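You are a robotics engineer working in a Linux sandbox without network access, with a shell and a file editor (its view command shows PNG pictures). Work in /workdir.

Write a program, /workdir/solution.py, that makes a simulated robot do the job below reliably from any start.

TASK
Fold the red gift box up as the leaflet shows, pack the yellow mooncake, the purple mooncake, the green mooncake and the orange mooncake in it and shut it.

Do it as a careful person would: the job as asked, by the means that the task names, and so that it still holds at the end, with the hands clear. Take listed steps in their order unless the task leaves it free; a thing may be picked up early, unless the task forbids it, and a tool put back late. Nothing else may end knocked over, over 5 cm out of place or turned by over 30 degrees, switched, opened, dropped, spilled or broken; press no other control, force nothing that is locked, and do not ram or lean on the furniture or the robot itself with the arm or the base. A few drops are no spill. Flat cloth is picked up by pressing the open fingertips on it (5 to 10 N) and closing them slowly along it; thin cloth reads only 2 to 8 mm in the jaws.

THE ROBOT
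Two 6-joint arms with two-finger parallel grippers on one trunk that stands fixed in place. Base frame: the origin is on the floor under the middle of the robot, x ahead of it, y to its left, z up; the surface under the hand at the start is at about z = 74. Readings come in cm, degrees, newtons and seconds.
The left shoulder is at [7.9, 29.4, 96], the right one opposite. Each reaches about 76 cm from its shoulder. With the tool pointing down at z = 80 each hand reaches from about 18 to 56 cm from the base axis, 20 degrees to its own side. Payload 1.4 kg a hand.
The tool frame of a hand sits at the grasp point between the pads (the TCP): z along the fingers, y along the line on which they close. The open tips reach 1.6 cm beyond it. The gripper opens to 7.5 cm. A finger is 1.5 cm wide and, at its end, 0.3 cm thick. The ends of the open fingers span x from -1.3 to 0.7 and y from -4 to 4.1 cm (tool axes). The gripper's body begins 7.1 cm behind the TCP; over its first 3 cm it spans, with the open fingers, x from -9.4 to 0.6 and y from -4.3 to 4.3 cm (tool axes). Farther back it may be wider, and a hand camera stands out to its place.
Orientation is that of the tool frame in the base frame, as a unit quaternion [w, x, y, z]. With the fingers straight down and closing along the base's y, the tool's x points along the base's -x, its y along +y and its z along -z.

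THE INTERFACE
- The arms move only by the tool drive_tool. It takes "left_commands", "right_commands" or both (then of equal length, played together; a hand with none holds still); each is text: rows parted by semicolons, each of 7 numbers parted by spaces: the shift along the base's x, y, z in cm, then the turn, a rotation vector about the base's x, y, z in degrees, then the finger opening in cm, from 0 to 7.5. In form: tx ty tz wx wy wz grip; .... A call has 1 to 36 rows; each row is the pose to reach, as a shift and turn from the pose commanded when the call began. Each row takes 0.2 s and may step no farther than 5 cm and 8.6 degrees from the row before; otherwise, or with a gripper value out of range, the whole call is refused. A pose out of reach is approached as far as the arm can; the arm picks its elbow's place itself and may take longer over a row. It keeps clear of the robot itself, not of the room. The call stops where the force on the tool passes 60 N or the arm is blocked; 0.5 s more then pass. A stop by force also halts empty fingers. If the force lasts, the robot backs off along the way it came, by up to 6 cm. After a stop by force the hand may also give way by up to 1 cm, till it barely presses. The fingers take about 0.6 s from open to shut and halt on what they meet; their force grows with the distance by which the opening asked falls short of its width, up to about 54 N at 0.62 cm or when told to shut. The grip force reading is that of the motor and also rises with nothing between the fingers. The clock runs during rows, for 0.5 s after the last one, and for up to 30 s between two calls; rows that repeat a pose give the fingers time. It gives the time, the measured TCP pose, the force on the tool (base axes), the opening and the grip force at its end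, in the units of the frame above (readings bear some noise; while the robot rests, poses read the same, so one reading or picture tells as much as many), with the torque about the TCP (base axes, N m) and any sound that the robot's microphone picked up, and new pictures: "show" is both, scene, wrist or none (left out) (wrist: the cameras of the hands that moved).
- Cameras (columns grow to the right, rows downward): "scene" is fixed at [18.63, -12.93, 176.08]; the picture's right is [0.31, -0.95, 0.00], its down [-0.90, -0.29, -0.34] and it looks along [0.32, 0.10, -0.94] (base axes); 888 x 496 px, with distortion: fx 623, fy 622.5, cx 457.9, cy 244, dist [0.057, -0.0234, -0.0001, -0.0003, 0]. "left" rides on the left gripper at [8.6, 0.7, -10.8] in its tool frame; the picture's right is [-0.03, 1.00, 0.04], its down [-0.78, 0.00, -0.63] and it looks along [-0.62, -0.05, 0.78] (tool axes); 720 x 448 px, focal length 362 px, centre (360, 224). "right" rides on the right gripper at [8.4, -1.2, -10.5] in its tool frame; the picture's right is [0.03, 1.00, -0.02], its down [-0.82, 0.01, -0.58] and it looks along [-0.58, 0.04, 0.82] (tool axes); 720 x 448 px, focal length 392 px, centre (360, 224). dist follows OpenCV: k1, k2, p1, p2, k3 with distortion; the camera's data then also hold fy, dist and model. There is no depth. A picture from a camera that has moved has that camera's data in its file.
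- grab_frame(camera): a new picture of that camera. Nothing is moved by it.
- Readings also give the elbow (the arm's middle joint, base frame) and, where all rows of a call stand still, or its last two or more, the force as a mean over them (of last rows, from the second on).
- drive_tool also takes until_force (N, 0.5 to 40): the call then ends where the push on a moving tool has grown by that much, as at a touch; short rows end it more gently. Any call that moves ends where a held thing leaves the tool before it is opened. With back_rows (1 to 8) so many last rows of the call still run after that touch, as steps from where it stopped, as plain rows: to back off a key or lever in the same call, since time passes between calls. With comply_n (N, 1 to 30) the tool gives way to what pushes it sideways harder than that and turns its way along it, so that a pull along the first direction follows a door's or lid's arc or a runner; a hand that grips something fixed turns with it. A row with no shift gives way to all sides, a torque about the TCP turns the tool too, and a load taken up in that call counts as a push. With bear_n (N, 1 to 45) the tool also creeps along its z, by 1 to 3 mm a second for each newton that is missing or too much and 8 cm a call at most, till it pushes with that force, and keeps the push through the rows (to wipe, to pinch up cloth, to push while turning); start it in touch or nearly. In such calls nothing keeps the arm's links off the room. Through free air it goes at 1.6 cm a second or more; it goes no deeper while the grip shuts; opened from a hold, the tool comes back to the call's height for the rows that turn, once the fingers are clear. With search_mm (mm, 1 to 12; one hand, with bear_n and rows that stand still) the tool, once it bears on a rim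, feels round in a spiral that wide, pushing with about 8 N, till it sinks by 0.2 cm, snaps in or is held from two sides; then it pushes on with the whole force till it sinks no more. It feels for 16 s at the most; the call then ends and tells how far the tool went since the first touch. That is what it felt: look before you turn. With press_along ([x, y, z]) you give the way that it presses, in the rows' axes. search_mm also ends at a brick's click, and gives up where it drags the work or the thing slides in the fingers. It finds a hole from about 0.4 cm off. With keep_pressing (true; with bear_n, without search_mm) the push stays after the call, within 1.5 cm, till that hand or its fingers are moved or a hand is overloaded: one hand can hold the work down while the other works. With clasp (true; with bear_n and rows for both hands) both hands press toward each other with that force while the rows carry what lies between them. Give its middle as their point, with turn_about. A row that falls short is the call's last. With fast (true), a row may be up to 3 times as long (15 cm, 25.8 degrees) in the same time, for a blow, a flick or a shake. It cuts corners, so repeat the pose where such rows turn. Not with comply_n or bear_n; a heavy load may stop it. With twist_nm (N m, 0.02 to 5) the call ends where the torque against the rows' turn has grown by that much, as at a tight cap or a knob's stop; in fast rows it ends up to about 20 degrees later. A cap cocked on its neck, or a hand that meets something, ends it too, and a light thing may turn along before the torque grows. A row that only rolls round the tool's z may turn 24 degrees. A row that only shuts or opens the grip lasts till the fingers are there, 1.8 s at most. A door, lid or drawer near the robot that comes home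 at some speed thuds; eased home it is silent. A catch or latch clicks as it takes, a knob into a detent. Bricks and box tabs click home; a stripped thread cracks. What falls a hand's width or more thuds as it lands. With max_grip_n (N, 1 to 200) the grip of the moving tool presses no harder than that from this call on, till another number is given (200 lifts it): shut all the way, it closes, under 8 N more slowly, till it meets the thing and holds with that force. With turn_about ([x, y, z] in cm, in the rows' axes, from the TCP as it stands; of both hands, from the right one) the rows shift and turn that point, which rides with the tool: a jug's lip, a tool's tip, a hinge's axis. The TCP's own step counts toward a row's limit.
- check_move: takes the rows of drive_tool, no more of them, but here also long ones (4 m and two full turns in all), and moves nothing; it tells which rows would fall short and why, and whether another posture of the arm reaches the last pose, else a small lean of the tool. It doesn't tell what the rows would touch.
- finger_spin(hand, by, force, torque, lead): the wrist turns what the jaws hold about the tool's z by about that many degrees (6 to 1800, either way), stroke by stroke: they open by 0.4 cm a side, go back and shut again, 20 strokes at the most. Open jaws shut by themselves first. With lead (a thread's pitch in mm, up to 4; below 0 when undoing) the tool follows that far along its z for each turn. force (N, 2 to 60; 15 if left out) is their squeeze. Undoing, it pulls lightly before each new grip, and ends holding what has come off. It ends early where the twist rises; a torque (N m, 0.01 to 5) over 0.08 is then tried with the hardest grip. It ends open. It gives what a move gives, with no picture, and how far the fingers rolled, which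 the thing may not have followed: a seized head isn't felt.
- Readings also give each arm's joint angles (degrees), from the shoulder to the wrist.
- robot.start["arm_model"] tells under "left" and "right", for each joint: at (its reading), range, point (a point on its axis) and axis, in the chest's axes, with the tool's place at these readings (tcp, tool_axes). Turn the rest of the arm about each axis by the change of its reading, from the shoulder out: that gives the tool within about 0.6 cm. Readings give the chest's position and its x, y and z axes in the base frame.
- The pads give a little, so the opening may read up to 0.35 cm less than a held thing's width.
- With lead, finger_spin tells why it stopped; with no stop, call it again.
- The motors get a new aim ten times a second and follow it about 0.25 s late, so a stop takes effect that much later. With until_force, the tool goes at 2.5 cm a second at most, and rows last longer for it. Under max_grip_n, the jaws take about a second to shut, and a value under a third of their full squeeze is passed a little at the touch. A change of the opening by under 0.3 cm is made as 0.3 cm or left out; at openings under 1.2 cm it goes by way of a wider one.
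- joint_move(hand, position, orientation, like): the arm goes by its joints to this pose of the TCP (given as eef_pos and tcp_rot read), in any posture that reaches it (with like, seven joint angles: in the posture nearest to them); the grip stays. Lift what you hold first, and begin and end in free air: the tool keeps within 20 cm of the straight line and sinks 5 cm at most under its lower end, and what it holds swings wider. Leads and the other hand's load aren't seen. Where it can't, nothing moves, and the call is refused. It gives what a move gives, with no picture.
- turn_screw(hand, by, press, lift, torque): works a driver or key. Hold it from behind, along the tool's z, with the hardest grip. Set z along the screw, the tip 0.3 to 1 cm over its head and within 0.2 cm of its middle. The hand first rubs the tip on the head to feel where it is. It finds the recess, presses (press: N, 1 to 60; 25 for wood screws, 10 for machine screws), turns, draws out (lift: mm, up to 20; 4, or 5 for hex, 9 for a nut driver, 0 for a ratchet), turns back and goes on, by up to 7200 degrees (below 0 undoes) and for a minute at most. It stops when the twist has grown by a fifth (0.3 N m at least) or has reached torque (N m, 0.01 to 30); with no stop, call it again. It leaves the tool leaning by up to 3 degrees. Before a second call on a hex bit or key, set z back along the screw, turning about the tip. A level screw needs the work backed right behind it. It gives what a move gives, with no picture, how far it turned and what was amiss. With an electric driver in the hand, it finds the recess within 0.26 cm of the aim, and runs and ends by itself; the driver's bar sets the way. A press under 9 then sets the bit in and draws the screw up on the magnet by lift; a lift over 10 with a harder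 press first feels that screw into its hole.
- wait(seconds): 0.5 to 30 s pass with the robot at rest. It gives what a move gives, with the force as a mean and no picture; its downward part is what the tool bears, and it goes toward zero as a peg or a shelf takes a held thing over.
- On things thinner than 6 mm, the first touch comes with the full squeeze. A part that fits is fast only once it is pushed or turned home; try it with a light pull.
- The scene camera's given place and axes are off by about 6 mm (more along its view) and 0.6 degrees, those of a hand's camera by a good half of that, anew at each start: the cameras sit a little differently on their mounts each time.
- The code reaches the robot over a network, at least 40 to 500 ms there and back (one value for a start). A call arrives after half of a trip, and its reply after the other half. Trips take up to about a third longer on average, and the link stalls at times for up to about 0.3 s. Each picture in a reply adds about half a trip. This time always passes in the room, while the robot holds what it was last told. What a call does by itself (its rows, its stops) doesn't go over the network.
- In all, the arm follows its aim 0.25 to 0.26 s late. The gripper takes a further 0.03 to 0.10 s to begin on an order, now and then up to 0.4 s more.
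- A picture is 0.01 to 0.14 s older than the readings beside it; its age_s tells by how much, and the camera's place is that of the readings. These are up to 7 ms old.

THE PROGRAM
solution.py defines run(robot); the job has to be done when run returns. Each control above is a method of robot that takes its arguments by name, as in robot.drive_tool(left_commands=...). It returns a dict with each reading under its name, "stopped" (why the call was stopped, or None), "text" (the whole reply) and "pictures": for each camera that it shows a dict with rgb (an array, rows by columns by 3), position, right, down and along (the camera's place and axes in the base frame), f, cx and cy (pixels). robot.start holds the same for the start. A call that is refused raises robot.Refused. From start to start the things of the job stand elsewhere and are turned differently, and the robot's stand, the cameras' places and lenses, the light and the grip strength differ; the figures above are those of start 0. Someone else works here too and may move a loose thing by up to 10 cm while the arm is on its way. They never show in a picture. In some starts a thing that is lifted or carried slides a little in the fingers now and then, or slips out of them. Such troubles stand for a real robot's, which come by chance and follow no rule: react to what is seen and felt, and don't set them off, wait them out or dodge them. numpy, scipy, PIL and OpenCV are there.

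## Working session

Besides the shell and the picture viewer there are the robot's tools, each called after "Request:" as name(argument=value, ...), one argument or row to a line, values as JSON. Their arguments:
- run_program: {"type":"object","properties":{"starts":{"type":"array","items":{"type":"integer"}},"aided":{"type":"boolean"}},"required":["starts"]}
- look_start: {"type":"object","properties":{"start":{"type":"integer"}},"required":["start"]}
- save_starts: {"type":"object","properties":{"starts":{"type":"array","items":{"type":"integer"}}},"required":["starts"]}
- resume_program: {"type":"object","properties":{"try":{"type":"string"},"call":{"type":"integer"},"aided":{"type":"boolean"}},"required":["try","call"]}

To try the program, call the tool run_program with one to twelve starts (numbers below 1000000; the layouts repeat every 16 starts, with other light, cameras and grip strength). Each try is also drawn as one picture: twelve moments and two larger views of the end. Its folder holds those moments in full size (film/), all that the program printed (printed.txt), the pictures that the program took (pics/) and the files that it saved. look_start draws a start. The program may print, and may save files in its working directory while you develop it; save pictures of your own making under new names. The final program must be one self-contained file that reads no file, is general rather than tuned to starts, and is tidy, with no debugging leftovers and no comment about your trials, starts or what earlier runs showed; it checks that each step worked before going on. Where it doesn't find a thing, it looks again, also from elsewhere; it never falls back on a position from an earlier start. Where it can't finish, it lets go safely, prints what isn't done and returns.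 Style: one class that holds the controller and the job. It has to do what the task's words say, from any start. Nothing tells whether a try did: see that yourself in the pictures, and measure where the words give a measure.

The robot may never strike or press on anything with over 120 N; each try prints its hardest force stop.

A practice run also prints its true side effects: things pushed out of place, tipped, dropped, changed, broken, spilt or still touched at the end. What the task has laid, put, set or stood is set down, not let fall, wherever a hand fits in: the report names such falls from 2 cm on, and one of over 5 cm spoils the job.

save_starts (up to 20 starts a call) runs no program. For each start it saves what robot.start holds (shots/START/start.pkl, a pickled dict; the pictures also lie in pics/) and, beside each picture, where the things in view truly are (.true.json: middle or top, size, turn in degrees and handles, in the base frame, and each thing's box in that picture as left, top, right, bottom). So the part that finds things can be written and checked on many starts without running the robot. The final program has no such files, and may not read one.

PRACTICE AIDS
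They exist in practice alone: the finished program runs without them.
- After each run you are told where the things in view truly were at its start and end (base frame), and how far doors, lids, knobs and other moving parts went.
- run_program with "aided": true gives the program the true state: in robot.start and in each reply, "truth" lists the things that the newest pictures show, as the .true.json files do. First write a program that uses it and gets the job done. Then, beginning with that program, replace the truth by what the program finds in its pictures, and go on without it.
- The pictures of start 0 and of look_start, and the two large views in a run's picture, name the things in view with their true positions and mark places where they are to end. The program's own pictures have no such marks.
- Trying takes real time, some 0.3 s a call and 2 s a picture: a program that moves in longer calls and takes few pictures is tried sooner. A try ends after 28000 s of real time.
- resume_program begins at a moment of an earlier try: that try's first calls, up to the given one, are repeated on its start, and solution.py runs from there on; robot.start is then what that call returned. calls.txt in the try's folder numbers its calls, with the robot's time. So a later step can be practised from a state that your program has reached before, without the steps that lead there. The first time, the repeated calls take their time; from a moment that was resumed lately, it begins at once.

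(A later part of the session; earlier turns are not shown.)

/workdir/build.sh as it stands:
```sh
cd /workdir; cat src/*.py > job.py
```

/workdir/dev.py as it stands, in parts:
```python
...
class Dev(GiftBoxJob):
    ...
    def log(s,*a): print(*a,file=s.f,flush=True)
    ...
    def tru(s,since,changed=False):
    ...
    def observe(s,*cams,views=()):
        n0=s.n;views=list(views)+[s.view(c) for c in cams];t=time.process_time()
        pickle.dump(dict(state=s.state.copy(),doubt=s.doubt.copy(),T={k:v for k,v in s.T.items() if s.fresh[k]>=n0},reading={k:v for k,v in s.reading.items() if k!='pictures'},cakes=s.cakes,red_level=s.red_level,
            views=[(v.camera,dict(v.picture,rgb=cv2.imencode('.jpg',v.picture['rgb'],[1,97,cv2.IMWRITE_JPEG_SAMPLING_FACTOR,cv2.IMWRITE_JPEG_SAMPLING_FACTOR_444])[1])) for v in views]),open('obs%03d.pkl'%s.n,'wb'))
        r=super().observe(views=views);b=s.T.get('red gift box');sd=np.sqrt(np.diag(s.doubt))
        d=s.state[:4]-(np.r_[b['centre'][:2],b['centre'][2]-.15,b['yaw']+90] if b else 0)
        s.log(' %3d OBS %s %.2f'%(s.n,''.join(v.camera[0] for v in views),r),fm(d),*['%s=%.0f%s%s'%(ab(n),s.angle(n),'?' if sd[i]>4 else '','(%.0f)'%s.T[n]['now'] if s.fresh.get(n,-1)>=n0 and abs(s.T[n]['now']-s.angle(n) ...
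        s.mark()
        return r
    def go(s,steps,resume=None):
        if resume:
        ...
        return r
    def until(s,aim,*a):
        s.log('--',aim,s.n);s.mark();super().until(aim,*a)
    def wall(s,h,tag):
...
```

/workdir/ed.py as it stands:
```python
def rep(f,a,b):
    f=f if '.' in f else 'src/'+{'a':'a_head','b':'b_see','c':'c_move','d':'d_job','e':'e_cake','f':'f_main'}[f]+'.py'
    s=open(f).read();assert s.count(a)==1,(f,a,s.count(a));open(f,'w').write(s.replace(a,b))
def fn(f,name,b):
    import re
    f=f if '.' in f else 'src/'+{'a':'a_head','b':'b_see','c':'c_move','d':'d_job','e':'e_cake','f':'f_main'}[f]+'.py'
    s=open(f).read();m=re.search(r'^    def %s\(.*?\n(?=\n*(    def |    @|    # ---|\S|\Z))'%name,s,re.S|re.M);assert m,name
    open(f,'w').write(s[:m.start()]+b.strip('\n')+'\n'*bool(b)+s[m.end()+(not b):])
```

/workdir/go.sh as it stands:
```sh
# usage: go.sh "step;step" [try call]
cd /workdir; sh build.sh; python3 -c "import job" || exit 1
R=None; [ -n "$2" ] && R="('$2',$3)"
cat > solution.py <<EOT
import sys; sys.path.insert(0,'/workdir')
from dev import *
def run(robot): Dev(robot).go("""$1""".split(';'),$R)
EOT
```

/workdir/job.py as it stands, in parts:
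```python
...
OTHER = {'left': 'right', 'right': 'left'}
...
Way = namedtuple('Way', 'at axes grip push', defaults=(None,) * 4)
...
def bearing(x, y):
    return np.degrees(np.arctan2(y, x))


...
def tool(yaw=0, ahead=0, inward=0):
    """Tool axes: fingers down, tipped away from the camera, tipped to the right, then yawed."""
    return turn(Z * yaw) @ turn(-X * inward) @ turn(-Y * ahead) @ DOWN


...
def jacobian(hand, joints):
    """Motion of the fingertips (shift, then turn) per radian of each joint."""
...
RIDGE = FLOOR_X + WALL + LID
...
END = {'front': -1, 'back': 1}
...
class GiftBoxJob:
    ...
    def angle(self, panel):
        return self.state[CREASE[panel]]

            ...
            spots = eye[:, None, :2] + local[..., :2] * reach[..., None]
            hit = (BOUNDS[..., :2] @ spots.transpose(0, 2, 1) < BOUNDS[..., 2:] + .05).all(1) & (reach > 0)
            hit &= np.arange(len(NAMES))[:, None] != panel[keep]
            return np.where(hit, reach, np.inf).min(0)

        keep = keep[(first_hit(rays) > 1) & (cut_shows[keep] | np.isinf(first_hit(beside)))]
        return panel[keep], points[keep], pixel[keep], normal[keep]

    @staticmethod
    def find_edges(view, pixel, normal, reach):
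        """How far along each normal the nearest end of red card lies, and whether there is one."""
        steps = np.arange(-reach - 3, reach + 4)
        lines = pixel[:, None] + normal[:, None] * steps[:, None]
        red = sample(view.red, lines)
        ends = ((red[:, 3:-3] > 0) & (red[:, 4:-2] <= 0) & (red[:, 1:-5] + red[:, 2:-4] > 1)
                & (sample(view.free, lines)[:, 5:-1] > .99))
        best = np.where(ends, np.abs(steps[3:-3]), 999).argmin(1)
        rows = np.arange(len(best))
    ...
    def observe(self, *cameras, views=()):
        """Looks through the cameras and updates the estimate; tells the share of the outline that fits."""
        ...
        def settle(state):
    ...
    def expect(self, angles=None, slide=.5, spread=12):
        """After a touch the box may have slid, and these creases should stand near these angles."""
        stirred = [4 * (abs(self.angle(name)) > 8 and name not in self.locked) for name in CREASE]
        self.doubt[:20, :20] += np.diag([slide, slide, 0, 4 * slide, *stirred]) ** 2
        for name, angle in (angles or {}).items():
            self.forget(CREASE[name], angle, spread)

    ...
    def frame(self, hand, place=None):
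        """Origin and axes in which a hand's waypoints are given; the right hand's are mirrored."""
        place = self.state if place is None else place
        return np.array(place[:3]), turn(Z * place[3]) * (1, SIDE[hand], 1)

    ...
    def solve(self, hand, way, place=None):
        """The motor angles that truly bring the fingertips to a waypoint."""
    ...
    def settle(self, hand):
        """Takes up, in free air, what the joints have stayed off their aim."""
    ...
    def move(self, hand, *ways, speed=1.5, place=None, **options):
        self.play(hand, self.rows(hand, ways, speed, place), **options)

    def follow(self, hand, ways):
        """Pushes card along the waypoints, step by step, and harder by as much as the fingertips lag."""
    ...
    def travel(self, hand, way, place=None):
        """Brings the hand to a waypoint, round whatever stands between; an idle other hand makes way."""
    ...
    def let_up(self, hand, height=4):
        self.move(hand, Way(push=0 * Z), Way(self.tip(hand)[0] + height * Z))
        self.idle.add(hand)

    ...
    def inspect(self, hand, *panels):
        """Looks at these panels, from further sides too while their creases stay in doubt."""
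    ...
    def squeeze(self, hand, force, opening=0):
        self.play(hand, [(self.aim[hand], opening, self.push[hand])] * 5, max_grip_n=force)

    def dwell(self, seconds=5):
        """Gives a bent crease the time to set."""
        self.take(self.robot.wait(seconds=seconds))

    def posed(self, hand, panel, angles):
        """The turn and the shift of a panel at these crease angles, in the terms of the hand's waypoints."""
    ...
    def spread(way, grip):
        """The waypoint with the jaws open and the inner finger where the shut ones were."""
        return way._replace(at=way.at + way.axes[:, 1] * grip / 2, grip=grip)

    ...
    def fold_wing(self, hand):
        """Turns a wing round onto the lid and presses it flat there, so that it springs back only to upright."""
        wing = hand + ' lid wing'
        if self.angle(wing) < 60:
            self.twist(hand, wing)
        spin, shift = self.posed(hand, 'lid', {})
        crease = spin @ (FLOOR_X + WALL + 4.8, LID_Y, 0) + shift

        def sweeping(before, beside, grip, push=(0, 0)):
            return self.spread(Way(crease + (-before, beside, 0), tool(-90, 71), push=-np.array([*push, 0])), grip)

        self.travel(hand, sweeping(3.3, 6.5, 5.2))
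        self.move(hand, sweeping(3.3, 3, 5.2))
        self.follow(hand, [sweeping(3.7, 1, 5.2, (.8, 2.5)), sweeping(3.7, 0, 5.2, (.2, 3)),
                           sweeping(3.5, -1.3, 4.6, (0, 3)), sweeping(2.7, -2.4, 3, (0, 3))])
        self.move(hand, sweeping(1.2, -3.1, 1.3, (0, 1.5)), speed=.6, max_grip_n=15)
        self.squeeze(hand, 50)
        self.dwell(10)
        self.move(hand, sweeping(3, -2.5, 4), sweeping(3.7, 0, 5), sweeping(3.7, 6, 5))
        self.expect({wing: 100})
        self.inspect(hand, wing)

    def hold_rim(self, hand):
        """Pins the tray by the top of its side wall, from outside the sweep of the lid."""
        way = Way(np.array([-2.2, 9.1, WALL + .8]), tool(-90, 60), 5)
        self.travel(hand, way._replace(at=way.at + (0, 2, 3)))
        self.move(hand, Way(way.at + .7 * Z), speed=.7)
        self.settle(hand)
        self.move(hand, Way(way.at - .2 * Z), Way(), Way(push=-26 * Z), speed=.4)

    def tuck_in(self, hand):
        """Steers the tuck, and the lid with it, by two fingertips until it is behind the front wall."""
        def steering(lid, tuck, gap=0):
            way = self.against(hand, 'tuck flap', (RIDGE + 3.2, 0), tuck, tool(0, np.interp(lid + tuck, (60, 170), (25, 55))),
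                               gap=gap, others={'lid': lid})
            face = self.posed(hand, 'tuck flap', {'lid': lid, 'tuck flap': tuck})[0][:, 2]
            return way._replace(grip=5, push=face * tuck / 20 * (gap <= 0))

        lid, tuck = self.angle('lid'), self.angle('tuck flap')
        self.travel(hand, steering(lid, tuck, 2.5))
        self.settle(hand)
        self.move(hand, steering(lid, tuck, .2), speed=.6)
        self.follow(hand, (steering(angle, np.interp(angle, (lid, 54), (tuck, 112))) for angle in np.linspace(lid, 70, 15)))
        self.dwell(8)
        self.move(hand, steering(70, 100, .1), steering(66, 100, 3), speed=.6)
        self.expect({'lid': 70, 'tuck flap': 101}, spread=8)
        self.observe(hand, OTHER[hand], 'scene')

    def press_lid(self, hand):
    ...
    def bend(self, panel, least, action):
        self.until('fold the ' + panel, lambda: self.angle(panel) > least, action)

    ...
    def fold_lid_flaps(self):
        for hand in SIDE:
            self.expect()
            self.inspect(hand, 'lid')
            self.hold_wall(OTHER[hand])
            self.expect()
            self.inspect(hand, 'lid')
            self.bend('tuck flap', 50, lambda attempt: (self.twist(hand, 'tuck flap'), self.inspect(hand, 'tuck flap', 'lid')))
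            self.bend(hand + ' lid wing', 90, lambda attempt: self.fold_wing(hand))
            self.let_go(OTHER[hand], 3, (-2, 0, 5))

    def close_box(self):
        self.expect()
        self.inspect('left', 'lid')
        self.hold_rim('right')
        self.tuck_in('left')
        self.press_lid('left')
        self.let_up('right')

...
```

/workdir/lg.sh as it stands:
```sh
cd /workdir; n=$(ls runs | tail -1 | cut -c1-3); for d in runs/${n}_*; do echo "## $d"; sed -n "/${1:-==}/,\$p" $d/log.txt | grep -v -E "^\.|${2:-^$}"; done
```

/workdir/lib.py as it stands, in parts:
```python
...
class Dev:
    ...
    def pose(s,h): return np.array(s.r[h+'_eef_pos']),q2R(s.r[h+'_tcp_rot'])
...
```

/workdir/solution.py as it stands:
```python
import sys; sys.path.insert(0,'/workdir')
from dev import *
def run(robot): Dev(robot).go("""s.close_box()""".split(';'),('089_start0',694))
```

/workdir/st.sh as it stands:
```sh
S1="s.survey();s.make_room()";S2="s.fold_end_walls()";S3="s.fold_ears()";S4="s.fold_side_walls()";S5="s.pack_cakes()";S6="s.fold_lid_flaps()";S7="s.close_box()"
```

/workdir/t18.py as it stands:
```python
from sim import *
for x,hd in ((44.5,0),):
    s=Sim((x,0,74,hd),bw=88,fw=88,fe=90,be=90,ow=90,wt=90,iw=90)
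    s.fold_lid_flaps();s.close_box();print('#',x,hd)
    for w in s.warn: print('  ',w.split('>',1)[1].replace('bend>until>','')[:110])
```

```bash
cd /workdir && python3 - <<'E'
from ed import *
rep('c','''    @staticmethod
    def sweep(''','''    def steer(self, hand, ways):
        """Like `follow`, for card that gives way in any direction."""
        extra = np.zeros(3)
        for way in ways:
            self.move(hand, way._replace(push=way.push + extra), speed=.7)
            slope = jacobian(hand, self.aim[hand])[:3].T @ self.frame(hand)[1]
            lag = self.tip(hand, self.aim[hand])[0] - self.tip(hand)[0]
            extra += .8 * np.linalg.solve(slope.T / STIFFNESS @ slope / 100 + .2 * np.eye(3), lag)
            extra /= max(1, np.linalg.norm(extra) / 4)

    @staticmethod
    def sweep(''')
rep('d',"np.array([-2.2, 9.1, WALL + .8]), tool(-90, 60), 5)","np.array([-3.8, 9.45, WALL + .8]), tool(-90, 60), 3)")
rep('d',"Way(), Way(push=-26 * Z), speed=.4)","Way(), Way(push=-20 * Z), speed=.4)")
rep('d',"self.follow(hand, (steering(angle","self.steer(hand, (steering(angle")
rep('d',"""        self.travel(hand, steering(lid, tuck, 2.5))
        self.settle(hand)
""","""        self.travel(hand, steering(lid, tuck, 2.5))
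""")
rep('d',"(60, 170), (25, 55)","(60, 170), (38, 55)")
rep('d',"push=face * tuck / 20 * (gap <= 0))","push=face * (tuck - 40) / 14 * (gap <= 0))")
E
. ./st.sh; sh go.sh "$S7" 089_start0 694
```

```text
(no output)
```

Request:
resume_program(
  try="089_start0",
  call=694,
  aided=true,
)

```text
start 0: the program ran to its end; ended at 1330 s after 44 calls; force stops 0; side effects: none; picture: runs/094_start0/film.png
truly, at the start (base frame, cm): red gift box middle [41.1, 4.8, 74.2], turned -88.0 degrees; yellow mooncake middle [48.2, 31.4, 75.2], turned -49.0 degrees; red gift box inside top [41.5, 4.8, 74.3], turned -88.0 degrees; purple mooncake middle [59.1, -26.0, 75.2], turned -62.0 degrees; green mooncake middle [50.6, 41.9, 75.2], turned 158.0 degrees; orange mooncake middle [30.7, -20.9, 75.2], turned 83.0 degrees; red gift box right front ear middle [32.0, -7.8, 74.2], turned to -0.0 degrees (shut 90.0, open 0.0); red gift box front wall middle [31.6, 4.5, 74.2], turned to 0.0 degrees (shut 90.0, open 0.0); red gift box left front ear middle [31.3, 16.9, 74.2], turned to -0.0 degrees (shut 90.0, open 0.0); red gift box left wall top middle [40.6, 21.3, 74.2], turned to 0.0 degrees (shut 90.0, open 0.0); red gift box left outer wall middle [40.7, 17.8, 74.2], turned to 0.0 degrees (shut 90.0, open 0.0); red gift box left inner wall middle [40.5, 24.7, 74.2], turned to 0.0 degrees (shut 90.0, open 0.0); red gift box right outer wall middle [41.5, -8.2, 74.2], turned to 0.0 degrees (shut 90.0, open 0.0); red gift box right wall top middle [41.6, -11.7, 74.2], turned to 0.0 degrees (shut 90.0, open 0.0); red gift box right inner wall middle [41.7, -15.1, 74.2], turned to 0.0 degrees (shut 90.0, open 0.0); red gift box left back ear middle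 [50.1, 17.4, 74.2], turned to 0.0 degrees (shut 90.0, open 0.0)
truly, at the end (base frame, cm): red gift box middle [45.0, 0.7, 74.2], turned -90.0 degrees; yellow mooncake middle [42.4, 4.4, 75.5], turned -91.0 degrees; green mooncake middle [47.9, 4.1, 75.5], turned 89.0 degrees; red gift box right lid wing middle [44.8, -7.5, 82.1], turned to 103.2 degrees (shut 90.0, open 0.0); red gift box right wall top middle [45.0, -8.9, 80.5], turned to 89.8 degrees (shut 90.0, open 0.0); red gift box right outer wall middle [45.0, -9.2, 77.4], turned to 89.6 degrees (shut 90.0, open 0.0); red gift box tuck flap middle [38.3, 0.7, 86.6], turned to 51.2 degrees (shut 90.0, open 0.0); red gift box lid middle [46.1, 0.7, 84.0], turned to 55.1 degrees (shut 90.0, open 0.0); red gift box front wall middle [38.7, 0.7, 77.3], turned to 90.7 degrees (shut 90.0, open 0.0); red gift box left lid wing middle [44.7, 8.8, 82.1], turned to 103.0 degrees (shut 90.0, open 0.0); red gift box back wall middle [51.4, 0.7, 77.4], turned to 90.9 degrees (shut 90.0, open 0.0); red gift box left wall top middle [45.0, 10.2, 80.5], turned to 89.5 degrees (shut 90.0, open 0.0); red gift box left front ear middle [41.5, 10.2, 77.2], turned to 89.6 degrees (shut 90.0, open 0.0); red gift box left inner wall middle [45.0, 9.8, 77.4], turned to 89.9 degrees (shut 90.0, open 0.0); red gift box left outer wall middle [45.0, 10.5, 77.4], turned to 89.6 degrees (shut 90.0, open 0.0); leaflet middle [81.6, 3.7, 87.3], turned -90.0 degrees
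truly, parts that move: red gift box right front ear turns from 90 (shut) to 0 (open) degrees: -0 at the start, -0 to -0 on the way, -0 at the end; red gift box front wall turns from 90 (shut) to 0 (open) degrees: 0 at the start, 0 to 91.2 on the way, 90.7 at the end; red gift box left front ear turns from 90 (shut) to 0 (open) degrees: -0 at the start, -0 to 89.6 on the way, 89.6 at the end; red gift box left wall top turns from 90 (shut) to 0 (open) degrees: 0 at the start, 0 to 89.5 on the way, 89.5 at the end; red gift box left outer wall turns from 90 (shut) to 0 (open) degrees: 0 at the start, 0 to 89.6 on the way, 89.6 at the end; red gift box left inner wall turns from 90 (shut) to 0 (open) degrees: 0 at the start, 0 to 89.9 on the way, 89.9 at the end; red gift box right outer wall turns from 90 (shut) to 0 (open) degrees: 0 at the start, 0 to 90.4 on the way, 89.6 at the end; red gift box right wall top turns from 90 (shut) to 0 (open) degrees: 0 at the start, 0 to 89.8 on the way, 89.8 at the end
```

```bash
cd /workdir && sh lg.sh == | cut -c1-110
```

```text
## runs/094_start0
== s.close_box() from call 694 t 1234.5
 695 travel l -0.0,6.9,25.6 e -0.3,0.2,-0.4 w7.5   LIM34 yel[-2.6 3.8 1.3] pur[-2.6 -3.3 1.3] gre[2.9 3.5 1.3]
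 697 OBS ls 0.88 0.1,-0.5,-0.2,0.7 fw=89 bw=88 tf=57 lfe=90 lbe=90 llw=103 low=89 lwt=87 liw=93(90) rfe=90 rbe
 699 hold_rim r -3.9,9.4,7.7 e -0.1,-0.1,-0.1 w3.0   
 700 settle r -3.7,9.4,7.9 e 0.1,-0.1,0.1 w3.0   
 701 settle r -3.9,9.5,7.7 e -0.1,0.0,-0.1 w3.0   
 702 settle r -3.9,9.5,7.7 e -0.1,0.0,-0.1 w3.0   
 703 settle r -3.6,9.4,7.8 e 0.2,-0.0,0.0 w3.0   
 704 hold_rim r -3.9,9.6,6.6 e -0.1,0.2,-0.3 w3.0   
 705 travel l 6.1,-0.0,23.0 e -0.1,-0.0,-0.3 w5.0   LIM34 
 706 tuck_in l 5.1,0.0,21.6 e 0.1,0.0,0.2 w5.0   
 707 steer l 4.7,-0.1,21.0 e -0.1,-0.1,-0.2 w5.0   
 708 steer l 3.2,0.1,20.6 e -0.2,0.1,-0.1 w5.0   lid=4 tf=62
 709 steer l 2.2,0.0,20.2 e 0.0,0.0,0.1 w5.0   tf=70
 710 steer l 1.1,0.1,19.5 e 0.1,0.1,0.1 w5.0   lid=8 tf=81
 711 steer l 0.1,0.1,18.8 e 0.2,0.1,0.2 w5.0   lid=12 bw=91 tf=86
 712 steer l -0.6,0.1,18.0 e 0.5,0.1,0.5 w4.9   lid=15 tf=91
 713 steer l -1.5,0.1,17.0 e 0.5,0.1,0.4 w5.0   lid=20 tf=98
 714 steer l -2.5,-0.1,15.5 e 0.2,-0.1,0.0 w5.0   tf=106
 715 steer l -3.7,0.3,13.7 e -0.3,0.3,-0.4 w5.0   lid=6 tf=64
 716 steer l -3.7,0.1,13.0 e 0.2,0.1,0.1 w5.0   
 717 steer l -4.1,0.1,11.2 e 0.3,0.1,-0.4 w5.0   
 718 steer l -3.9,-0.2,10.9 e 0.7,-0.2,0.4 w5.0   
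 719 steer l -4.4,-0.2,9.9 e 0.6,-0.2,0.4 w5.0   
 720 steer l -4.8,-0.1,8.8 e 0.5,-0.1,0.3 w5.0   
 721 steer l -5.0,-0.1,7.9 e 0.5,-0.1,0.4 w5.0   
 723 tuck_in l -8.7,-0.1,9.6 e 0.1,-0.1,0.2 w5.0   
 726 OBS lrs 0.70 -0.3,-0.6,-0.2,0.1 fw=89 bw=90 lid=7 tf=97?(64) lfe=90 lbe=90 llw=103 low=89 lwt=87 liw=93(9
 727 travel l 8.9,0.1,16.8 e -0.0,0.1,-0.9 w5.0   LIM3 
 729 press_lid l -3.6,0.2,6.9 e 0.2,0.2,0.2 w4.9   fw=91 lid=87 tf=42
 731 let_up l -3.0,0.0,11.4 e 0.7,-0.1,0.6 w5.0   lid=65 tf=51
 732 travel l -4.7,7.0,20.9 e 0.0,0.0,0.3 w7.5   lid=55
 734 OBS ls 0.64 -0.2,-0.5,-0.2,-0.5 fw=89 bw=91 lid=93?(55) tf=91?(51) lfe=90 lbe=90 llw=103? low=89 lwt=87 l
 737 OBS ls 0.67 0.0,-0.6,-0.2,0.3 fw=88 bw=92 lid=74(55) tf=87(51) lfe=90 lbe=90 llw=103? low=89 lwt=87 liw=9
```

```bash
cd /workdir && python3 - <<'E'
from ed import *
fn('d','tuck_in','''
    def astride_ridge(self, hand, lid, tuck, gap=0):
        """The waypoint with one fingertip on the tuck and, once the lid is low enough, the other on the lid."""
        angles, points, faces = {'lid': lid, 'tuck flap': tuck, 'back wall': 90}, [], []
        for panel, x in (('tuck flap', 3.2), ('lid', -2.3)):
            spin, shift = self.posed(hand, panel, angles)
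            points.append(spin @ (RIDGE + x, -1, -.2) + shift)
            faces.append(spin[:, 2])
        span = points[1] - points[0]
        axes = tool(-90, np.interp(lid, (0, 45), (42, 20)), -max(-8, bearing(span[0], span[2])))
        way = Way(points[0] - gap * axes[:, 2], axes, push=(faces[0] * (tuck - 45) / 14 + faces[1] * lid / 30) * (gap <= 0))
        return self.spread(way, np.linalg.norm(span))

    def shut_lid(self, hand):
        """Lowers the lid, bends the tuck in behind the front wall and presses the lid home."""
        def pressing(lid, force):
            spin, shift = self.posed(hand, 'lid', {'lid': lid, 'back wall': 90})
            return Way(spin @ (RIDGE - 2.3, -1, -.2) + shift - 2.3 * X, tool(-90, 20), 4.6, force * spin[:, 2])

        lid, tuck = self.angle('lid'), self.angle('tuck flap')
        path = np.r_[np.linspace((lid, tuck), (52, 68), 8), np.linspace((52, 75), (55, 114), 7), np.linspace((57, 114), (71, 106), 6)]
        self.travel(hand, self.astride_ridge(hand, lid, tuck, 2))
        self.move(hand, self.astride_ridge(hand, lid, tuck, .2), speed=.6)
        self.steer(hand, (self.astride_ridge(hand, *angles) for angles in path))
        self.move(hand, pressing(72, 2), speed=.5)
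        self.expect({'lid': 72, 'tuck flap': 101}, spread=8)
        self.observe(hand, OTHER[hand], 'scene')
        self.steer(hand, (pressing(lid, 3) for lid in (76, 81, 86, 90)))
        self.move(hand, pressing(91, 15))
        self.dwell(10)
        self.let_up(hand)
        self.expect({'lid': 89, 'tuck flap': 91})
        self.inspect(hand, 'lid')
''')
fn('d','press_lid','')
rep('f',"""        self.tuck_in('left')
        self.press_lid('left')
""","""        self.shut_lid('left')
""")
E
sh build.sh; python3 t18.py | tail -4; . ./st.sh; sh go.sh "$S7" 089_start0 694
```

```text
   inspect>travel r  miss 1.0cm 25deg
   fold_wing>inspect>travel r  miss 6.3cm 60deg
   inspect>travel l  miss 1.0cm 25deg
   shut_lid>inspect>travel l  miss 0.0cm 8deg
```

Request:
resume_program(
  try="089_start0",
  call=694,
  aided=true,
)

```text
start 0: the program ran to its end; ended at 1303 s after 45 calls; force stops 0; side effects: none; picture: runs/095_start0/film.png
truly, at the start (base frame, cm): red gift box middle [41.1, 4.8, 74.2], turned -88.0 degrees; yellow mooncake middle [48.2, 31.4, 75.2], turned -49.0 degrees; red gift box inside top [41.5, 4.8, 74.3], turned -88.0 degrees; purple mooncake middle [59.1, -26.0, 75.2], turned -62.0 degrees; green mooncake middle [50.6, 41.9, 75.2], turned 158.0 degrees; orange mooncake middle [30.7, -20.9, 75.2], turned 83.0 degrees; red gift box right front ear middle [32.0, -7.8, 74.2], turned to -0.0 degrees (shut 90.0, open 0.0); red gift box front wall middle [31.6, 4.5, 74.2], turned to 0.0 degrees (shut 90.0, open 0.0); red gift box left front ear middle [31.3, 16.9, 74.2], turned to -0.0 degrees (shut 90.0, open 0.0); red gift box left wall top middle [40.6, 21.3, 74.2], turned to 0.0 degrees (shut 90.0, open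 0.0); red gift box left outer wall middle [40.7, 17.8, 74.2], turned to 0.0 degrees (shut 90.0, open 0.0); red gift box left inner wall middle [40.5, 24.7, 74.2], turned to 0.0 degrees (shut 90.0, open 0.0); red gift box right outer wall middle [41.5, -8.2, 74.2], turned to 0.0 degrees (shut 90.0, open 0.0); red gift box right wall top middle [41.6, -11.7, 74.2], turned to 0.0 degrees (shut 90.0, open 0.0); red gift box right inner wall middle [41.7, -15.1, 74.2], turned to 0.0 degrees (shut 90.0, open 0.0); red gift box left back ear middle [50.1, 17.4, 74.2], turned to 0.0 degrees (shut 90.0, open 0.0)
truly, at the end (base frame, cm): red gift box middle [45.3, 0.5, 74.2], turned -91.0 degrees; red gift box right wall top middle [45.1, -9.0, 80.5], turned to 89.9 degrees (shut 90.0, open 0.0); red gift box right lid wing middle [45.1, -7.7, 78.0], turned to 103.2 degrees (shut 90.0, open 0.0); red gift box right outer wall middle [45.1, -9.4, 77.4], turned to 89.6 degrees (shut 90.0, open 0.0); red gift box right inner wall middle [45.1, -8.6, 77.4], turned to 89.5 degrees (shut 90.0, open 0.0); red gift box lid middle [45.4, 0.5, 80.3], turned to 91.5 degrees (shut 90.0, open 0.0); red gift box tuck flap middle [39.2, 0.6, 77.2], turned to 88.1 degrees (shut 90.0, open 0.0); red gift box front wall middle [38.8, 0.6, 77.3], turned to 89.4 degrees (shut 90.0, open 0.0); red gift box back wall middle [51.6, 0.4, 77.4], turned to 90.6 degrees (shut 90.0, open 0.0); red gift box left wall top middle [45.5, 10.0, 80.5], turned to 89.4 degrees (shut 90.0, open 0.0); red gift box left lid wing middle [45.5, 8.7, 78.0], turned to 103.0 degrees (shut 90.0, open 0.0); red gift box left inner wall middle [45.5, 9.6, 77.4], turned to 89.9 degrees (shut 90.0, open 0.0); red gift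 box left outer wall middle [45.5, 10.3, 77.4], turned to 89.6 degrees (shut 90.0, open 0.0); leaflet middle [81.6, 3.7, 87.3], turned -90.0 degrees
truly, parts that move: red gift box right front ear turns from 90 (shut) to 0 (open) degrees: -0 at the start, -0 to -0 on the way, -0 at the end; red gift box front wall turns from 90 (shut) to 0 (open) degrees: 0 at the start, 0 to 89.5 on the way, 89.4 at the end; red gift box left front ear turns from 90 (shut) to 0 (open) degrees: -0 at the start, -0 to 89.6 on the way, 89.6 at the end; red gift box left wall top turns from 90 (shut) to 0 (open) degrees: 0 at the start, 0 to 89.5 on the way, 89.4 at the end; red gift box left outer wall turns from 90 (shut) to 0 (open) degrees: 0 at the start, 0 to 89.6 on the way, 89.6 at the end; red gift box left inner wall turns from 90 (shut) to 0 (open) degrees: 0 at the start, 0 to 89.9 on the way, 89.9 at the end; red gift box right outer wall turns from 90 (shut) to 0 (open) degrees: 0 at the start, 0 to 90.2 on the way, 89.6 at the end; red gift box right wall top turns from 90 (shut) to 0 (open) degrees: 0 at the start, 0 to 89.9 on the way, 89.9 at the end
```

```bash
cd /workdir && sh lg.sh == settle | cut -c1-110
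```

```text
## runs/095_start0
== s.close_box() from call 694 t 1234.5
 695 travel l -0.0,6.9,25.6 e -0.3,0.2,-0.4 w7.5   LIM34 yel[-2.6 3.8 1.3] pur[-2.6 -3.3 1.3] gre[2.9 3.5 1.3]
 697 OBS ls 0.88 0.1,-0.5,-0.2,0.7 fw=89 bw=88 tf=57 lfe=90 lbe=90 llw=103 low=89 lwt=87 liw=93(90) rfe=90 rbe
 699 hold_rim r -4.0,9.4,7.7 e -0.2,-0.0,-0.1 w3.0   
 701 hold_rim r -3.5,9.6,6.6 e 0.3,0.1,-0.3 w3.0   
 702 travel l 6.5,0.3,22.0 e 0.1,-0.1,-0.0 w5.2  card:0.5 LIM34 
 703 shut_lid l 6.5,-1.3,21.1 e 0.2,-0.5,0.4 w5.2   LIM3 tf=59
 704 steer l 6.5,-1.3,20.4 e 0.2,-0.3,-0.1 w5.2   LIM3 lid=3
 705 steer l 3.7,-1.0,19.9 e -0.6,0.0,-0.1 w5.2   LIM3 lid=5 tf=73
 706 steer l 2.5,-0.9,19.4 e -0.1,0.1,0.1 w5.2   LIM3 lid=7 bw=91 tf=77
 707 steer l 1.1,-0.9,18.4 e 0.1,0.1,0.1 w5.2   lid=12 tf=83
 708 steer l -0.1,-0.9,17.5 e 0.5,0.1,0.4 w5.2   lid=17 tf=85
 709 steer l -1.6,-1.0,16.1 e 0.3,-0.0,0.5 w5.2   lid=28 tf=82
 710 steer l -3.4,-0.9,13.9 e -0.4,0.1,-0.4 w5.2   lid=44 tf=73
 711 steer l -4.4,-0.9,12.4 e -0.4,0.1,-0.6 w4.9   lid=54
 712 steer l -4.5,-0.7,12.3 e -0.7,0.3,-0.5 w4.9   
 713 steer l -4.4,-0.7,12.2 e -0.6,0.3,-0.3 w4.6   tf=78
 714 steer l -4.0,-0.7,12.2 e -0.3,0.3,-0.1 w4.6   tf=86
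 715 steer l -3.5,-0.7,12.1 e 0.1,0.3,0.1 w4.3   tf=98
 716 steer l -3.4,-0.7,12.0 e 0.2,0.3,0.1 w4.0   tf=105
 717 steer l -3.4,-0.7,11.9 e 0.0,0.3,0.2 w4.0   lid=56 tf=108
 718 steer l -3.0,-0.8,11.8 e 0.3,0.2,0.3 w3.7   lid=53 bw=89 tf=115
 719 steer l -3.1,-0.9,11.6 e 0.4,0.1,0.4 w3.6   box(45.3 0.5 74.2 -1 t0)
 720 steer l -3.4,-1.0,11.3 e 0.3,-0.0,0.5 w3.7   lid=57
 721 steer l -3.7,-1.1,10.9 e 0.3,-0.1,0.7 w3.7   
 722 steer l -4.2,-1.1,9.3 e 0.0,-0.1,-0.5 w3.7   lid=68 tf=113
 723 steer l -4.3,-1.2,9.0 e 0.1,-0.2,-0.3 w3.7   
 724 steer l -4.4,-1.1,8.5 e 0.1,-0.1,-0.3 w3.8   lid=70
 725 shut_lid l -4.1,-1.6,10.4 e 1.4,-0.6,0.4 w4.5   lid=64 tf=102
 728 OBS lrs 0.76 -0.4,-0.9,-0.2,-0.2 fw=89 bw=90 lid=64 tf=101? lfe=90 lbe=90 llw=103? low=89 lwt=87 liw=93(9
 729 steer l -5.0,-1.4,9.1 e 0.7,-0.4,-0.2 w4.5   lid=74 bw=91
 730 steer l -5.7,-1.1,8.0 e 0.2,-0.1,-0.4 w4.5   lid=82 tf=96
 731 steer l -6.3,-0.7,7.1 e -0.3,0.3,-0.4 w4.5   lid=88 tf=92
 732 steer l -6.3,-0.9,6.6 e -0.2,0.1,-0.2 w4.5   lid=90 tf=90
 733 shut_lid l -6.4,-0.7,6.3 e -0.3,0.3,-0.3 w4.4   
 738 OBS ls 0.87 0.1,-0.5,-0.2,0.2 fw=89 bw=91 lid=78(92) tf=92(88) lfe=90 lbe=90 llw=103? low=89 lwt=87 liw=9
```

View /workdir/runs/095_start0/film.png

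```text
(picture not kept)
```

```bash
cd /workdir && tail -8 runs/095_start0/log.txt | cut -c1-200; cat runs/095_start0/printed.txt | tail -20 | cut -c1-600
```

```text
 730 steer l -5.7,-1.1,8.0 e 0.2,-0.1,-0.4 w4.5   lid=82 tf=96
 731 steer l -6.3,-0.7,7.1 e -0.3,0.3,-0.4 w4.5   lid=88 tf=92
 732 steer l -6.3,-0.9,6.6 e -0.2,0.1,-0.2 w4.5   lid=90 tf=90
 733 shut_lid l -6.4,-0.7,6.3 e -0.3,0.3,-0.3 w4.4   
.735 let_up l -6.2,-0.9,10.5 e 0.2,-0.2,0.3 w4.7   
.736 travel l -4.5,6.8,21.0 e 0.3,-0.1,0.4 w7.5   
 738 OBS ls 0.87 0.1,-0.5,-0.2,0.2 fw=89 bw=91 lid=78(92) tf=92(88) lfe=90 lbe=90 llw=103? low=89 lwt=87 liw=93(90) rfe=90 rbe=90 rlw=103? row=89 rwt=87(90) riw=93(90) 0.3s
.739 let_up r -3.2,9.3,11.1 e 0.4,-0.2,0.2 w3.0   
```

```bash
cd /workdir && python3 - <<'E'
from ed import *
rep('dev.py','''    def until(s,aim,*a):
        s.log('--',aim,s.n);s.mark();super().until(aim,*a)''','''    def until(s,aim,done,action,*a):
        def act(i):
            s.log('--',aim,s.n,'AGAIN%d'%i if i else '');s.mark();return action(i)
        super().until(aim,done,act,*a)''')
rep('dev.py',"""            s.mark()
    def mark""","""            s.mark()
        s.last={};s.log('END',s.n,'t%d'%s.reading['t'],s.tru(0))
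    def mark""")
rep('d',"""        self.move(hand, sweeping(1.2, -3.1, 1.3, (0, 1.5)), speed=.6, max_grip_n=15)
        self.squeeze(hand, 50)
""","""        self.move(hand, sweeping(1.2, -3.1, 1.3, (0, 1.5)), speed=.6, max_grip_n=50)
""")
rep('f',"self.bend(hand + ' lid wing', 90,","self.bend(hand + ' lid wing', 86,")
E
cat > rp.py <<'E'
"compact report of the last (or given) batch"
import sys,glob,re,os
n=sys.argv[1] if len(sys.argv)>1 else sorted(os.listdir('runs'))[-1][:3]
for d in sorted(glob.glob('runs/%s*'%n),key=lambda d:int(d.split('start')[1])):
    print('##',d[5:]);step=''
    if not os.path.exists(d+'/log.txt'): continue
    k=0
    for l in open(d+'/log.txt'):
        l=re.sub(' +',' ',l.strip());w=l.split()
        if l.startswith('=='): step=w[1][2:12]+'@'+w[4];continue
        if ' OBS ' in l:
            e=[float(x) for x in w[4].split(',')];bad=[m[0] for m in re.finditer(r'\w+=(-?\d+)\??\((-?\d+)\)',l) if abs(int(m[1])-int(m[2]))>14]
            if float(w[3])>.6 and not bad and max(map(abs,e[:3]))<1.5 and abs((e[3]+180)%360-180)<3.5: continue
            l=' '.join(w[:5]+bad)
        elif 'click' in l: continue
        elif l.startswith('!!'): l=re.sub(r"hand out of reach, approached as far as the arm can|; the commanded pose.*|[{}']|row \d+:? ?",'',l)[:100]
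        elif not re.search('AGAIN|EXC|^END|NONE|NOTE',l): continue
        k+=1
        if k<14 or re.match('EXC|END',l): print(' ',step,l[:330 if l[:3]=='END' else 200]);step=''
E
. ./st.sh; sh go.sh "$S1;$S2;$S3;$S4;$S5;$S6;$S7"
```

```text
(no output)
```

Request:
run_program(
  starts=[3,4,10,14],
  aided=true,
)

```text
start 3: the program ran to its end; ended at 910 s after 465 calls; force stops 0; side effects: moon box is still touched; picture: runs/096_start3/film.png
truly, at the start (base frame, cm): red gift box middle [41.1, -5.2, 75.0], turned -87.0 degrees; yellow mooncake middle [69.1, 21.0, 76.2], turned -87.0 degrees; red gift box inside top [41.5, -5.2, 75.2], turned -87.0 degrees; purple mooncake middle [35.0, -37.3, 76.2], turned 88.0 degrees; green mooncake middle [35.6, 38.4, 76.2], turned 167.0 degrees; orange mooncake middle [59.6, -29.0, 76.2], turned 36.0 degrees; red gift box right front ear middle [32.4, -18.1, 75.0], turned to -0.0 degrees (shut 90.0, open 0.0); red gift box right outer wall middle [41.9, -18.2, 75.0], turned to 0.0 degrees (shut 90.0, open 0.0); red gift box right wall top middle [42.1, -21.6, 75.0], turned to 0.0 degrees (shut 90.0, open 0.0); red gift box right inner wall middle [42.3, -25.1, 75.0], turned to 0.0 degrees (shut 90.0, open 0.0); red gift box front wall middle [31.6, -5.7, 75.0], turned to 0.0 degrees (shut 90.0, open 0.0); red gift box left front ear middle [30.9, 6.6, 75.0], turned to -0.0 degrees (shut 90.0, open 0.0); red gift box right back ear middle [51.2, -17.0, 75.0], turned to 0.0 degrees (shut 90.0, open 0.0); red gift box left outer wall middle [40.3, 7.8, 75.0], turned to 0.0 degrees (shut 90.0, open 0.0); red gift box left wall top middle [40.1, 11.3, 75.0], turned to 0.0 degrees (shut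 90.0, open 0.0); red gift box back wall middle [50.6, -4.6, 75.0], turned to -0.0 degrees (shut 90.0, open 0.0)
truly, at the end (base frame, cm): red gift box middle [44.8, -1.2, 75.0], turned -87.0 degrees; yellow mooncake middle [45.9, 35.4, 76.2], turned -82.0 degrees; red gift box inside top [45.2, -1.2, 75.2], turned -87.0 degrees; purple mooncake middle [43.3, -44.9, 76.2], turned 69.0 degrees; green mooncake middle [35.6, 38.4, 76.2], turned 167.0 degrees; orange mooncake middle [37.0, -56.6, 76.2], turned -41.0 degrees; red gift box left outer wall middle [44.1, 11.8, 75.1], turned to 0.7 degrees (shut 90.0, open 0.0); red gift box left back ear middle [50.6, 8.9, 79.2], turned to 84.7 degrees (shut 90.0, open 0.0); red gift box front wall middle [38.2, -1.5, 78.1], turned to 86.8 degrees (shut 90.0, open 0.0); red gift box left front ear middle [37.7, 10.8, 78.1], turned to 2.7 degrees (shut 90.0, open 0.0); red gift box back wall middle [53.3, -0.8, 77.4], turned to 48.0 degrees (shut 90.0, open 0.0); red gift box left wall top middle [44.0, 15.3, 75.1], turned to 1.2 degrees (shut 90.0, open 0.0); red gift box left inner wall middle [43.8, 18.3, 76.6], turned to 25.6 degrees (shut 90.0, open 0.0); red gift box right inner wall middle [45.8, -20.9, 76.2], turned to 23.4 degrees (shut 90.0, open 0.0); red gift box right front ear middle [39.1, -13.9, 78.1], turned to 4.7 degrees (shut 90.0, open 0.0); red gift box right wall top middle [45.7, -17.7, 75.0], turned to -1.2 degrees (shut 90.0, open 0.0)
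truly, parts that move: red gift box right front ear turns from 90 (shut) to 0 (open) degrees: -0 at the start, -78.9 to 19 on the way, 4.7 at the end; red gift box right outer wall turns from 90 (shut) to 0 (open) degrees: 0 at the start, -3.7 to 1.9 on the way, 0.1 at the end; red gift box right wall top turns from 90 (shut) to 0 (open) degrees: 0 at the start, -1.5 to 7 on the way, -1.2 at the end; red gift box right inner wall turns from 90 (shut) to 0 (open) degrees: 0 at the start, -0.2 to 47.7 on the way, 23.4 at the end; red gift box front wall turns from 90 (shut) to 0 (open) degrees: 0 at the start, 0 to 161.6 on the way, 86.8 at the end; red gift box left front ear turns from 90 (shut) to 0 (open) degrees: -0 at the start, -78.9 to 25.8 on the way, 2.7 at the end; red gift box right back ear turns from 90 (shut) to 0 (open) degrees: 0 at the start, 0 to 157.9 on the way, 92.6 at the end; red gift box left outer wall turns from 90 (shut) to 0 (open) degrees: 0 at the start, -6.7 to 0.9 on the way, 0.7 at the end

start 4: the program ran to its end; ended at 314 s after 212 calls; force stops 1, the hardest at 62 N; side effects: moon box is still touched; picture: runs/096_start4/film.png
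truly, at the start (base frame, cm): red gift box middle [37.2, 1.9, 73.3], turned -87.0 degrees; yellow mooncake middle [52.5, 18.7, 74.3], turned -144.0 degrees; red gift box inside top [37.6, 1.9, 73.4], turned -87.0 degrees; purple mooncake middle [40.0, -32.6, 74.3], turned 38.0 degrees; green mooncake middle [28.5, -21.5, 74.3], turned 18.0 degrees; orange mooncake middle [44.8, 35.9, 74.3], turned -119.0 degrees; red gift box right wall top middle [38.0, -14.6, 73.3], turned to 0.0 degrees (shut 90.0, open 0.0); red gift box right inner wall middle [38.2, -18.0, 73.3], turned to 0.0 degrees (shut 90.0, open 0.0); red gift box right outer wall middle [37.8, -11.1, 73.3], turned to 0.0 degrees (shut 90.0, open 0.0); red gift box right front ear middle [28.4, -10.9, 73.3], turned to -0.0 degrees (shut 90.0, open 0.0); red gift box right back ear middle [47.2, -10.0, 73.3], turned to 0.0 degrees (shut 90.0, open 0.0); red gift box front wall middle [27.7, 1.4, 73.3], turned to 0.0 degrees (shut 90.0, open 0.0); red gift box back wall middle [46.8, 2.3, 73.3], turned to -0.0 degrees (shut 90.0, open 0.0); red gift box right lid wing middle [56.8, -8.3, 73.3], turned to 0.0 degrees (shut 90.0, open 0.0); red gift box lid middle [56.2, 2.7, 73.3], turned to -0.0 degrees (shut 90.0, open 0.0); red gift box left outer wall middle [36.6, 14.9, 73.3], turned to 0.0 degrees (shut 90.0, open 0.0)
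truly, at the end (base frame, cm): red gift box middle [37.6, 2.4, 73.3], turned -86.0 degrees; yellow mooncake middle [39.7, 47.4, 74.3], turned -153.0 degrees; red gift box inside top [38.0, 2.4, 73.4], turned -86.0 degrees; purple mooncake middle [44.3, -45.0, 74.3], turned -23.0 degrees; green mooncake middle [34.2, -48.5, 74.3], turned 55.0 degrees; orange mooncake middle [47.7, 40.0, 74.3], turned -166.0 degrees; red gift box front wall middle [28.1, 1.7, 73.3], turned to 0.0 degrees (shut 90.0, open 0.0); red gift box left lid wing middle [52.5, 14.2, 82.0], turned to 26.7 degrees (shut 90.0, open 0.0); red gift box right front ear middle [29.1, -10.6, 73.3], turned to 0.3 degrees (shut 90.0, open 0.0); red gift box right outer wall middle [38.5, -10.6, 73.3], turned to 0.5 degrees (shut 90.0, open 0.0); red gift box left back ear middle [45.5, 15.3, 75.1], turned to 0.1 degrees (shut 90.0, open 0.0); red gift box back wall middle [46.5, 3.0, 75.2], turned to 38.4 degrees (shut 90.0, open 0.0); red gift box right wall top middle [38.8, -14.1, 73.3], turned to 0.3 degrees (shut 90.0, open 0.0); red gift box right back ear middle [47.2, -9.3, 75.2], turned to 0.3 degrees (shut 90.0, open 0.0); red gift box left front ear middle [27.3, 14.0, 73.3], turned to 0.1 degrees (shut 90.0, open 0.0); red gift box left outer wall middle [36.7, 15.3, 73.3], turned to 0.1 degrees (shut 90.0, open 0.0)
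truly, parts that move: red gift box right wall top turns from 90 (shut) to 0 (open) degrees: 0 at the start, 0 to 0.3 on the way, 0.3 at the end; red gift box right inner wall turns from 90 (shut) to 0 (open) degrees: 0 at the start, 0 to 0.1 on the way, 0.1 at the end; red gift box right outer wall turns from 90 (shut) to 0 (open) degrees: 0 at the start, 0 to 0.6 on the way, 0.5 at the end; red gift box right front ear turns from 90 (shut) to 0 (open) degrees: -0 at the start, -0 to 0.3 on the way, 0.3 at the end; red gift box right back ear turns from 90 (shut) to 0 (open) degrees: 0 at the start, 0 to 0.3 on the way, 0.3 at the end; red gift box front wall turns from 90 (shut) to 0 (open) degrees: 0 at the start, 0 to 0 on the way, 0 at the end; red gift box back wall turns from 90 (shut) to 0 (open) degrees: -0 at the start, -0 to 83.1 on the way, 38.4 at the end; red gift box right lid wing turns from 90 (shut) to 0 (open) degrees: 0 at the start, 0 to 0 on the way, 0 at the end

start 10: the program ran to its end; ended at 124 s after 93 calls; force stops 0; side effects: none; picture: runs/096_start10/film.png
truly, at the start (base frame, cm): red gift box middle [39.6, -2.0, 74.6], turned -65.0 degrees; yellow mooncake middle [38.3, -30.8, 75.6], turned -17.0 degrees; red gift box inside top [40.0, -1.8, 74.7], turned -65.0 degrees; purple mooncake middle [59.1, -28.3, 75.6], turned -82.0 degrees; green mooncake middle [42.0, 27.1, 75.6], turned 94.0 degrees; orange mooncake middle [51.6, 26.7, 75.6], turned -147.0 degrees; red gift box left outer wall middle [34.1, 9.8, 74.6], turned to 0.0 degrees (shut 90.0, open 0.0); red gift box left wall top middle [32.6, 13.0, 74.6], turned to 0.0 degrees (shut 90.0, open 0.0); red gift box right front ear middle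 [36.3, -17.2, 74.6], turned to -0.0 degrees (shut 90.0, open 0.0); red gift box left inner wall middle [31.2, 16.1, 74.6], turned to 0.0 degrees (shut 90.0, open 0.0); red gift box left front ear middle [25.9, 5.2, 74.6], turned to -0.0 degrees (shut 90.0, open 0.0); red gift box left back ear middle [42.9, 13.2, 74.6], turned to 0.0 degrees (shut 90.0, open 0.0); red gift box right outer wall middle [45.2, -13.7, 74.6], turned to 0.0 degrees (shut 90.0, open 0.0); red gift box right wall top middle [46.6, -16.9, 74.6], turned to 0.0 degrees (shut 90.0, open 0.0); red gift box front wall middle [31.0, -6.0, 74.6], turned to 0.0 degrees (shut 90.0, open 0.0); red gift box right inner wall middle [48.1, -20.0, 74.6], turned to 0.0 degrees (shut 90.0, open 0.0)
truly, at the end (base frame, cm): red gift box middle [39.6, -2.0, 74.6], turned -65.0 degrees; yellow mooncake middle [38.3, -30.8, 75.6], turned -17.0 degrees; purple mooncake middle [59.1, -28.3, 75.6], turned -82.0 degrees; green mooncake middle [42.0, 27.1, 75.6], turned 94.0 degrees; orange mooncake middle [51.6, 26.7, 75.6], turned -147.0 degrees; red gift box left inner wall middle [31.2, 16.1, 74.6], turned to 0.0 degrees (shut 90.0, open 0.0); red gift box left wall top middle [32.6, 13.0, 74.6], turned to 0.0 degrees (shut 90.0, open 0.0); red gift box left back ear middle [42.9, 13.2, 74.6], turned to 0.0 degrees (shut 90.0, open 0.0); red gift box left outer wall middle [34.1, 9.8, 74.6], turned to 0.0 degrees (shut 90.0, open 0.0); red gift box left lid wing middle [52.2, 16.1, 74.6], turned to 0.0 degrees (shut 90.0, open 0.0); red gift box back wall middle [48.3, 2.1, 74.6], turned to -0.0 degrees (shut 90.0, open 0.0); red gift box lid middle [56.8, 6.1, 74.6], turned to -0.0 degrees (shut 90.0, open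 0.0); red gift box tuck flap middle [65.0, 9.9, 74.6], turned to -0.0 degrees (shut 90.0, open 0.0)
truly, parts that move: red gift box left outer wall turns from 90 (shut) to 0 (open) degrees: 0 at the start, 0 to 0 on the way, 0 at the end; red gift box left wall top turns from 90 (shut) to 0 (open) degrees: 0 at the start, 0 to 0 on the way, 0 at the end; red gift box right front ear turns from 90 (shut) to 0 (open) degrees: -0 at the start, -0 to -0 on the way, -0 at the end; red gift box left inner wall turns from 90 (shut) to 0 (open) degrees: 0 at the start, 0 to 0 on the way, 0 at the end; red gift box left front ear turns from 90 (shut) to 0 (open) degrees: -0 at the start, -0 to -0 on the way, -0 at the end; red gift box left back ear turns from 90 (shut) to 0 (open) degrees: 0 at the start, 0 to 0 on the way, 0 at the end; red gift box right outer wall turns from 90 (shut) to 0 (open) degrees: 0 at the start, 0 to 0 on the way, 0 at the end; red gift box right wall top turns from 90 (shut) to 0 (open) degrees: 0 at the start, 0 to 0 on the way, 0 at the end

start 14: the program ran to its end; ended at 477 s after 282 calls; force stops 0; side effects: none; picture: runs/096_start14/film.png
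truly, at the start (base frame, cm): red gift box middle [40.5, 7.6, 73.6], turned -72.0 degrees; yellow mooncake middle [30.8, 35.0, 74.8], turned 172.0 degrees; red gift box inside top [40.9, 7.7, 73.8], turned -72.0 degrees; purple mooncake middle [48.5, 38.0, 74.8], turned -158.0 degrees; green mooncake middle [60.0, -24.8, 74.8], turned -163.0 degrees; orange mooncake middle [37.1, -24.3, 74.8], turned 81.0 degrees; red gift box left front ear middle [27.7, 16.4, 73.6], turned to -0.0 degrees (shut 90.0, open 0.0); red gift box left outer wall middle [36.4, 19.9, 73.6], turned to 0.0 degrees (shut 90.0, open 0.0); red gift box left wall top middle [35.3, 23.3, 73.6], turned to 0.0 degrees (shut 90.0, open 0.0); red gift box front wall middle [31.5, 4.6, 73.6], turned to 0.0 degrees (shut 90.0, open 0.0); red gift box left inner wall middle [34.3, 26.5, 73.6], turned to 0.0 degrees (shut 90.0, open 0.0); red gift box right front ear middle [35.5, -7.1, 73.6], turned to -0.0 degrees (shut 90.0, open 0.0); red gift box left back ear middle [45.6, 22.3, 73.6], turned to 0.0 degrees (shut 90.0, open 0.0); red gift box back wall middle [49.6, 10.6, 73.6], turned to -0.0 degrees (shut 90.0, open 0.0); red gift box right outer wall middle [44.6, -4.7, 73.6], turned to 0.0 degrees (shut 90.0, open 0.0); red gift box right wall top middle [45.7, -8.0, 73.6], turned to 0.0 degrees (shut 90.0, open 0.0)
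truly, at the end (base frame, cm): red gift box middle [44.5, 0.3, 73.6], turned -73.0 degrees; yellow mooncake middle [40.9, 51.6, 74.8], turned 121.0 degrees; red gift box inside top [44.8, 0.4, 73.8], turned -73.0 degrees; purple mooncake middle [28.8, 51.1, 74.8], turned -136.0 degrees; green mooncake middle [46.0, -40.3, 74.8], turned 164.0 degrees; orange mooncake middle [36.7, -34.5, 74.8], turned 82.0 degrees; red gift box back wall middle [52.2, 2.7, 76.3], turned to 57.2 degrees (shut 90.0, open 0.0); red gift box lid middle [57.1, 4.2, 84.2], turned to -0.1 degrees (shut 90.0, open 0.0); red gift box left back ear middle [48.4, 14.5, 76.2], turned to 1.3 degrees (shut 90.0, open 0.0); red gift box front wall middle [35.4, -2.5, 73.7], turned to 0.9 degrees (shut 90.0, open 0.0); red gift box right back ear middle [55.8, -9.1, 76.2], turned to 0.2 degrees (shut 90.0, open 0.0); red gift box left lid wing middle [52.7, 13.7, 85.2], turned to 44.3 degrees (shut 90.0, open 0.0); red gift box left outer wall middle [40.6, 12.7, 73.6], turned to 0.0 degrees (shut 90.0, open 0.0); red gift box right outer wall middle [48.3, -12.1, 73.6], turned to 0.0 degrees (shut 90.0, open 0.0); red gift box right lid wing middle [60.4, -6.3, 84.3], turned to 0.1 degrees (shut 90.0, open 0.0); red gift box left wall top middle [39.5, 16.0, 73.6], turned to 0.0 degrees (shut 90.0, open 0.0)
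truly, parts that move: red gift box left front ear turns from 90 (shut) to 0 (open) degrees: -0 at the start, -0 to -0 on the way, 0 at the end; red gift box left outer wall turns from 90 (shut) to 0 (open) degrees: 0 at the start, 0 to 0.1 on the way, 0 at the end; red gift box left wall top turns from 90 (shut) to 0 (open) degrees: 0 at the start, 0 to 0 on the way, 0 at the end; red gift box front wall turns from 90 (shut) to 0 (open) degrees: 0 at the start, 0 to 0.9 on the way, 0.9 at the end; red gift box left inner wall turns from 90 (shut) to 0 (open) degrees: 0 at the start, 0 to 0 on the way, 0 at the end; red gift box right front ear turns from 90 (shut) to 0 (open) degrees: -0 at the start, -0 to 0.3 on the way, 0.3 at the end; red gift box left back ear turns from 90 (shut) to 0 (open) degrees: 0 at the start, 0 to 1.5 on the way, 1.3 at the end; red gift box back wall turns from 90 (shut) to 0 (open) degrees: -0 at the start, -0.1 to 114.5 on the way, 57.2 at the end
```

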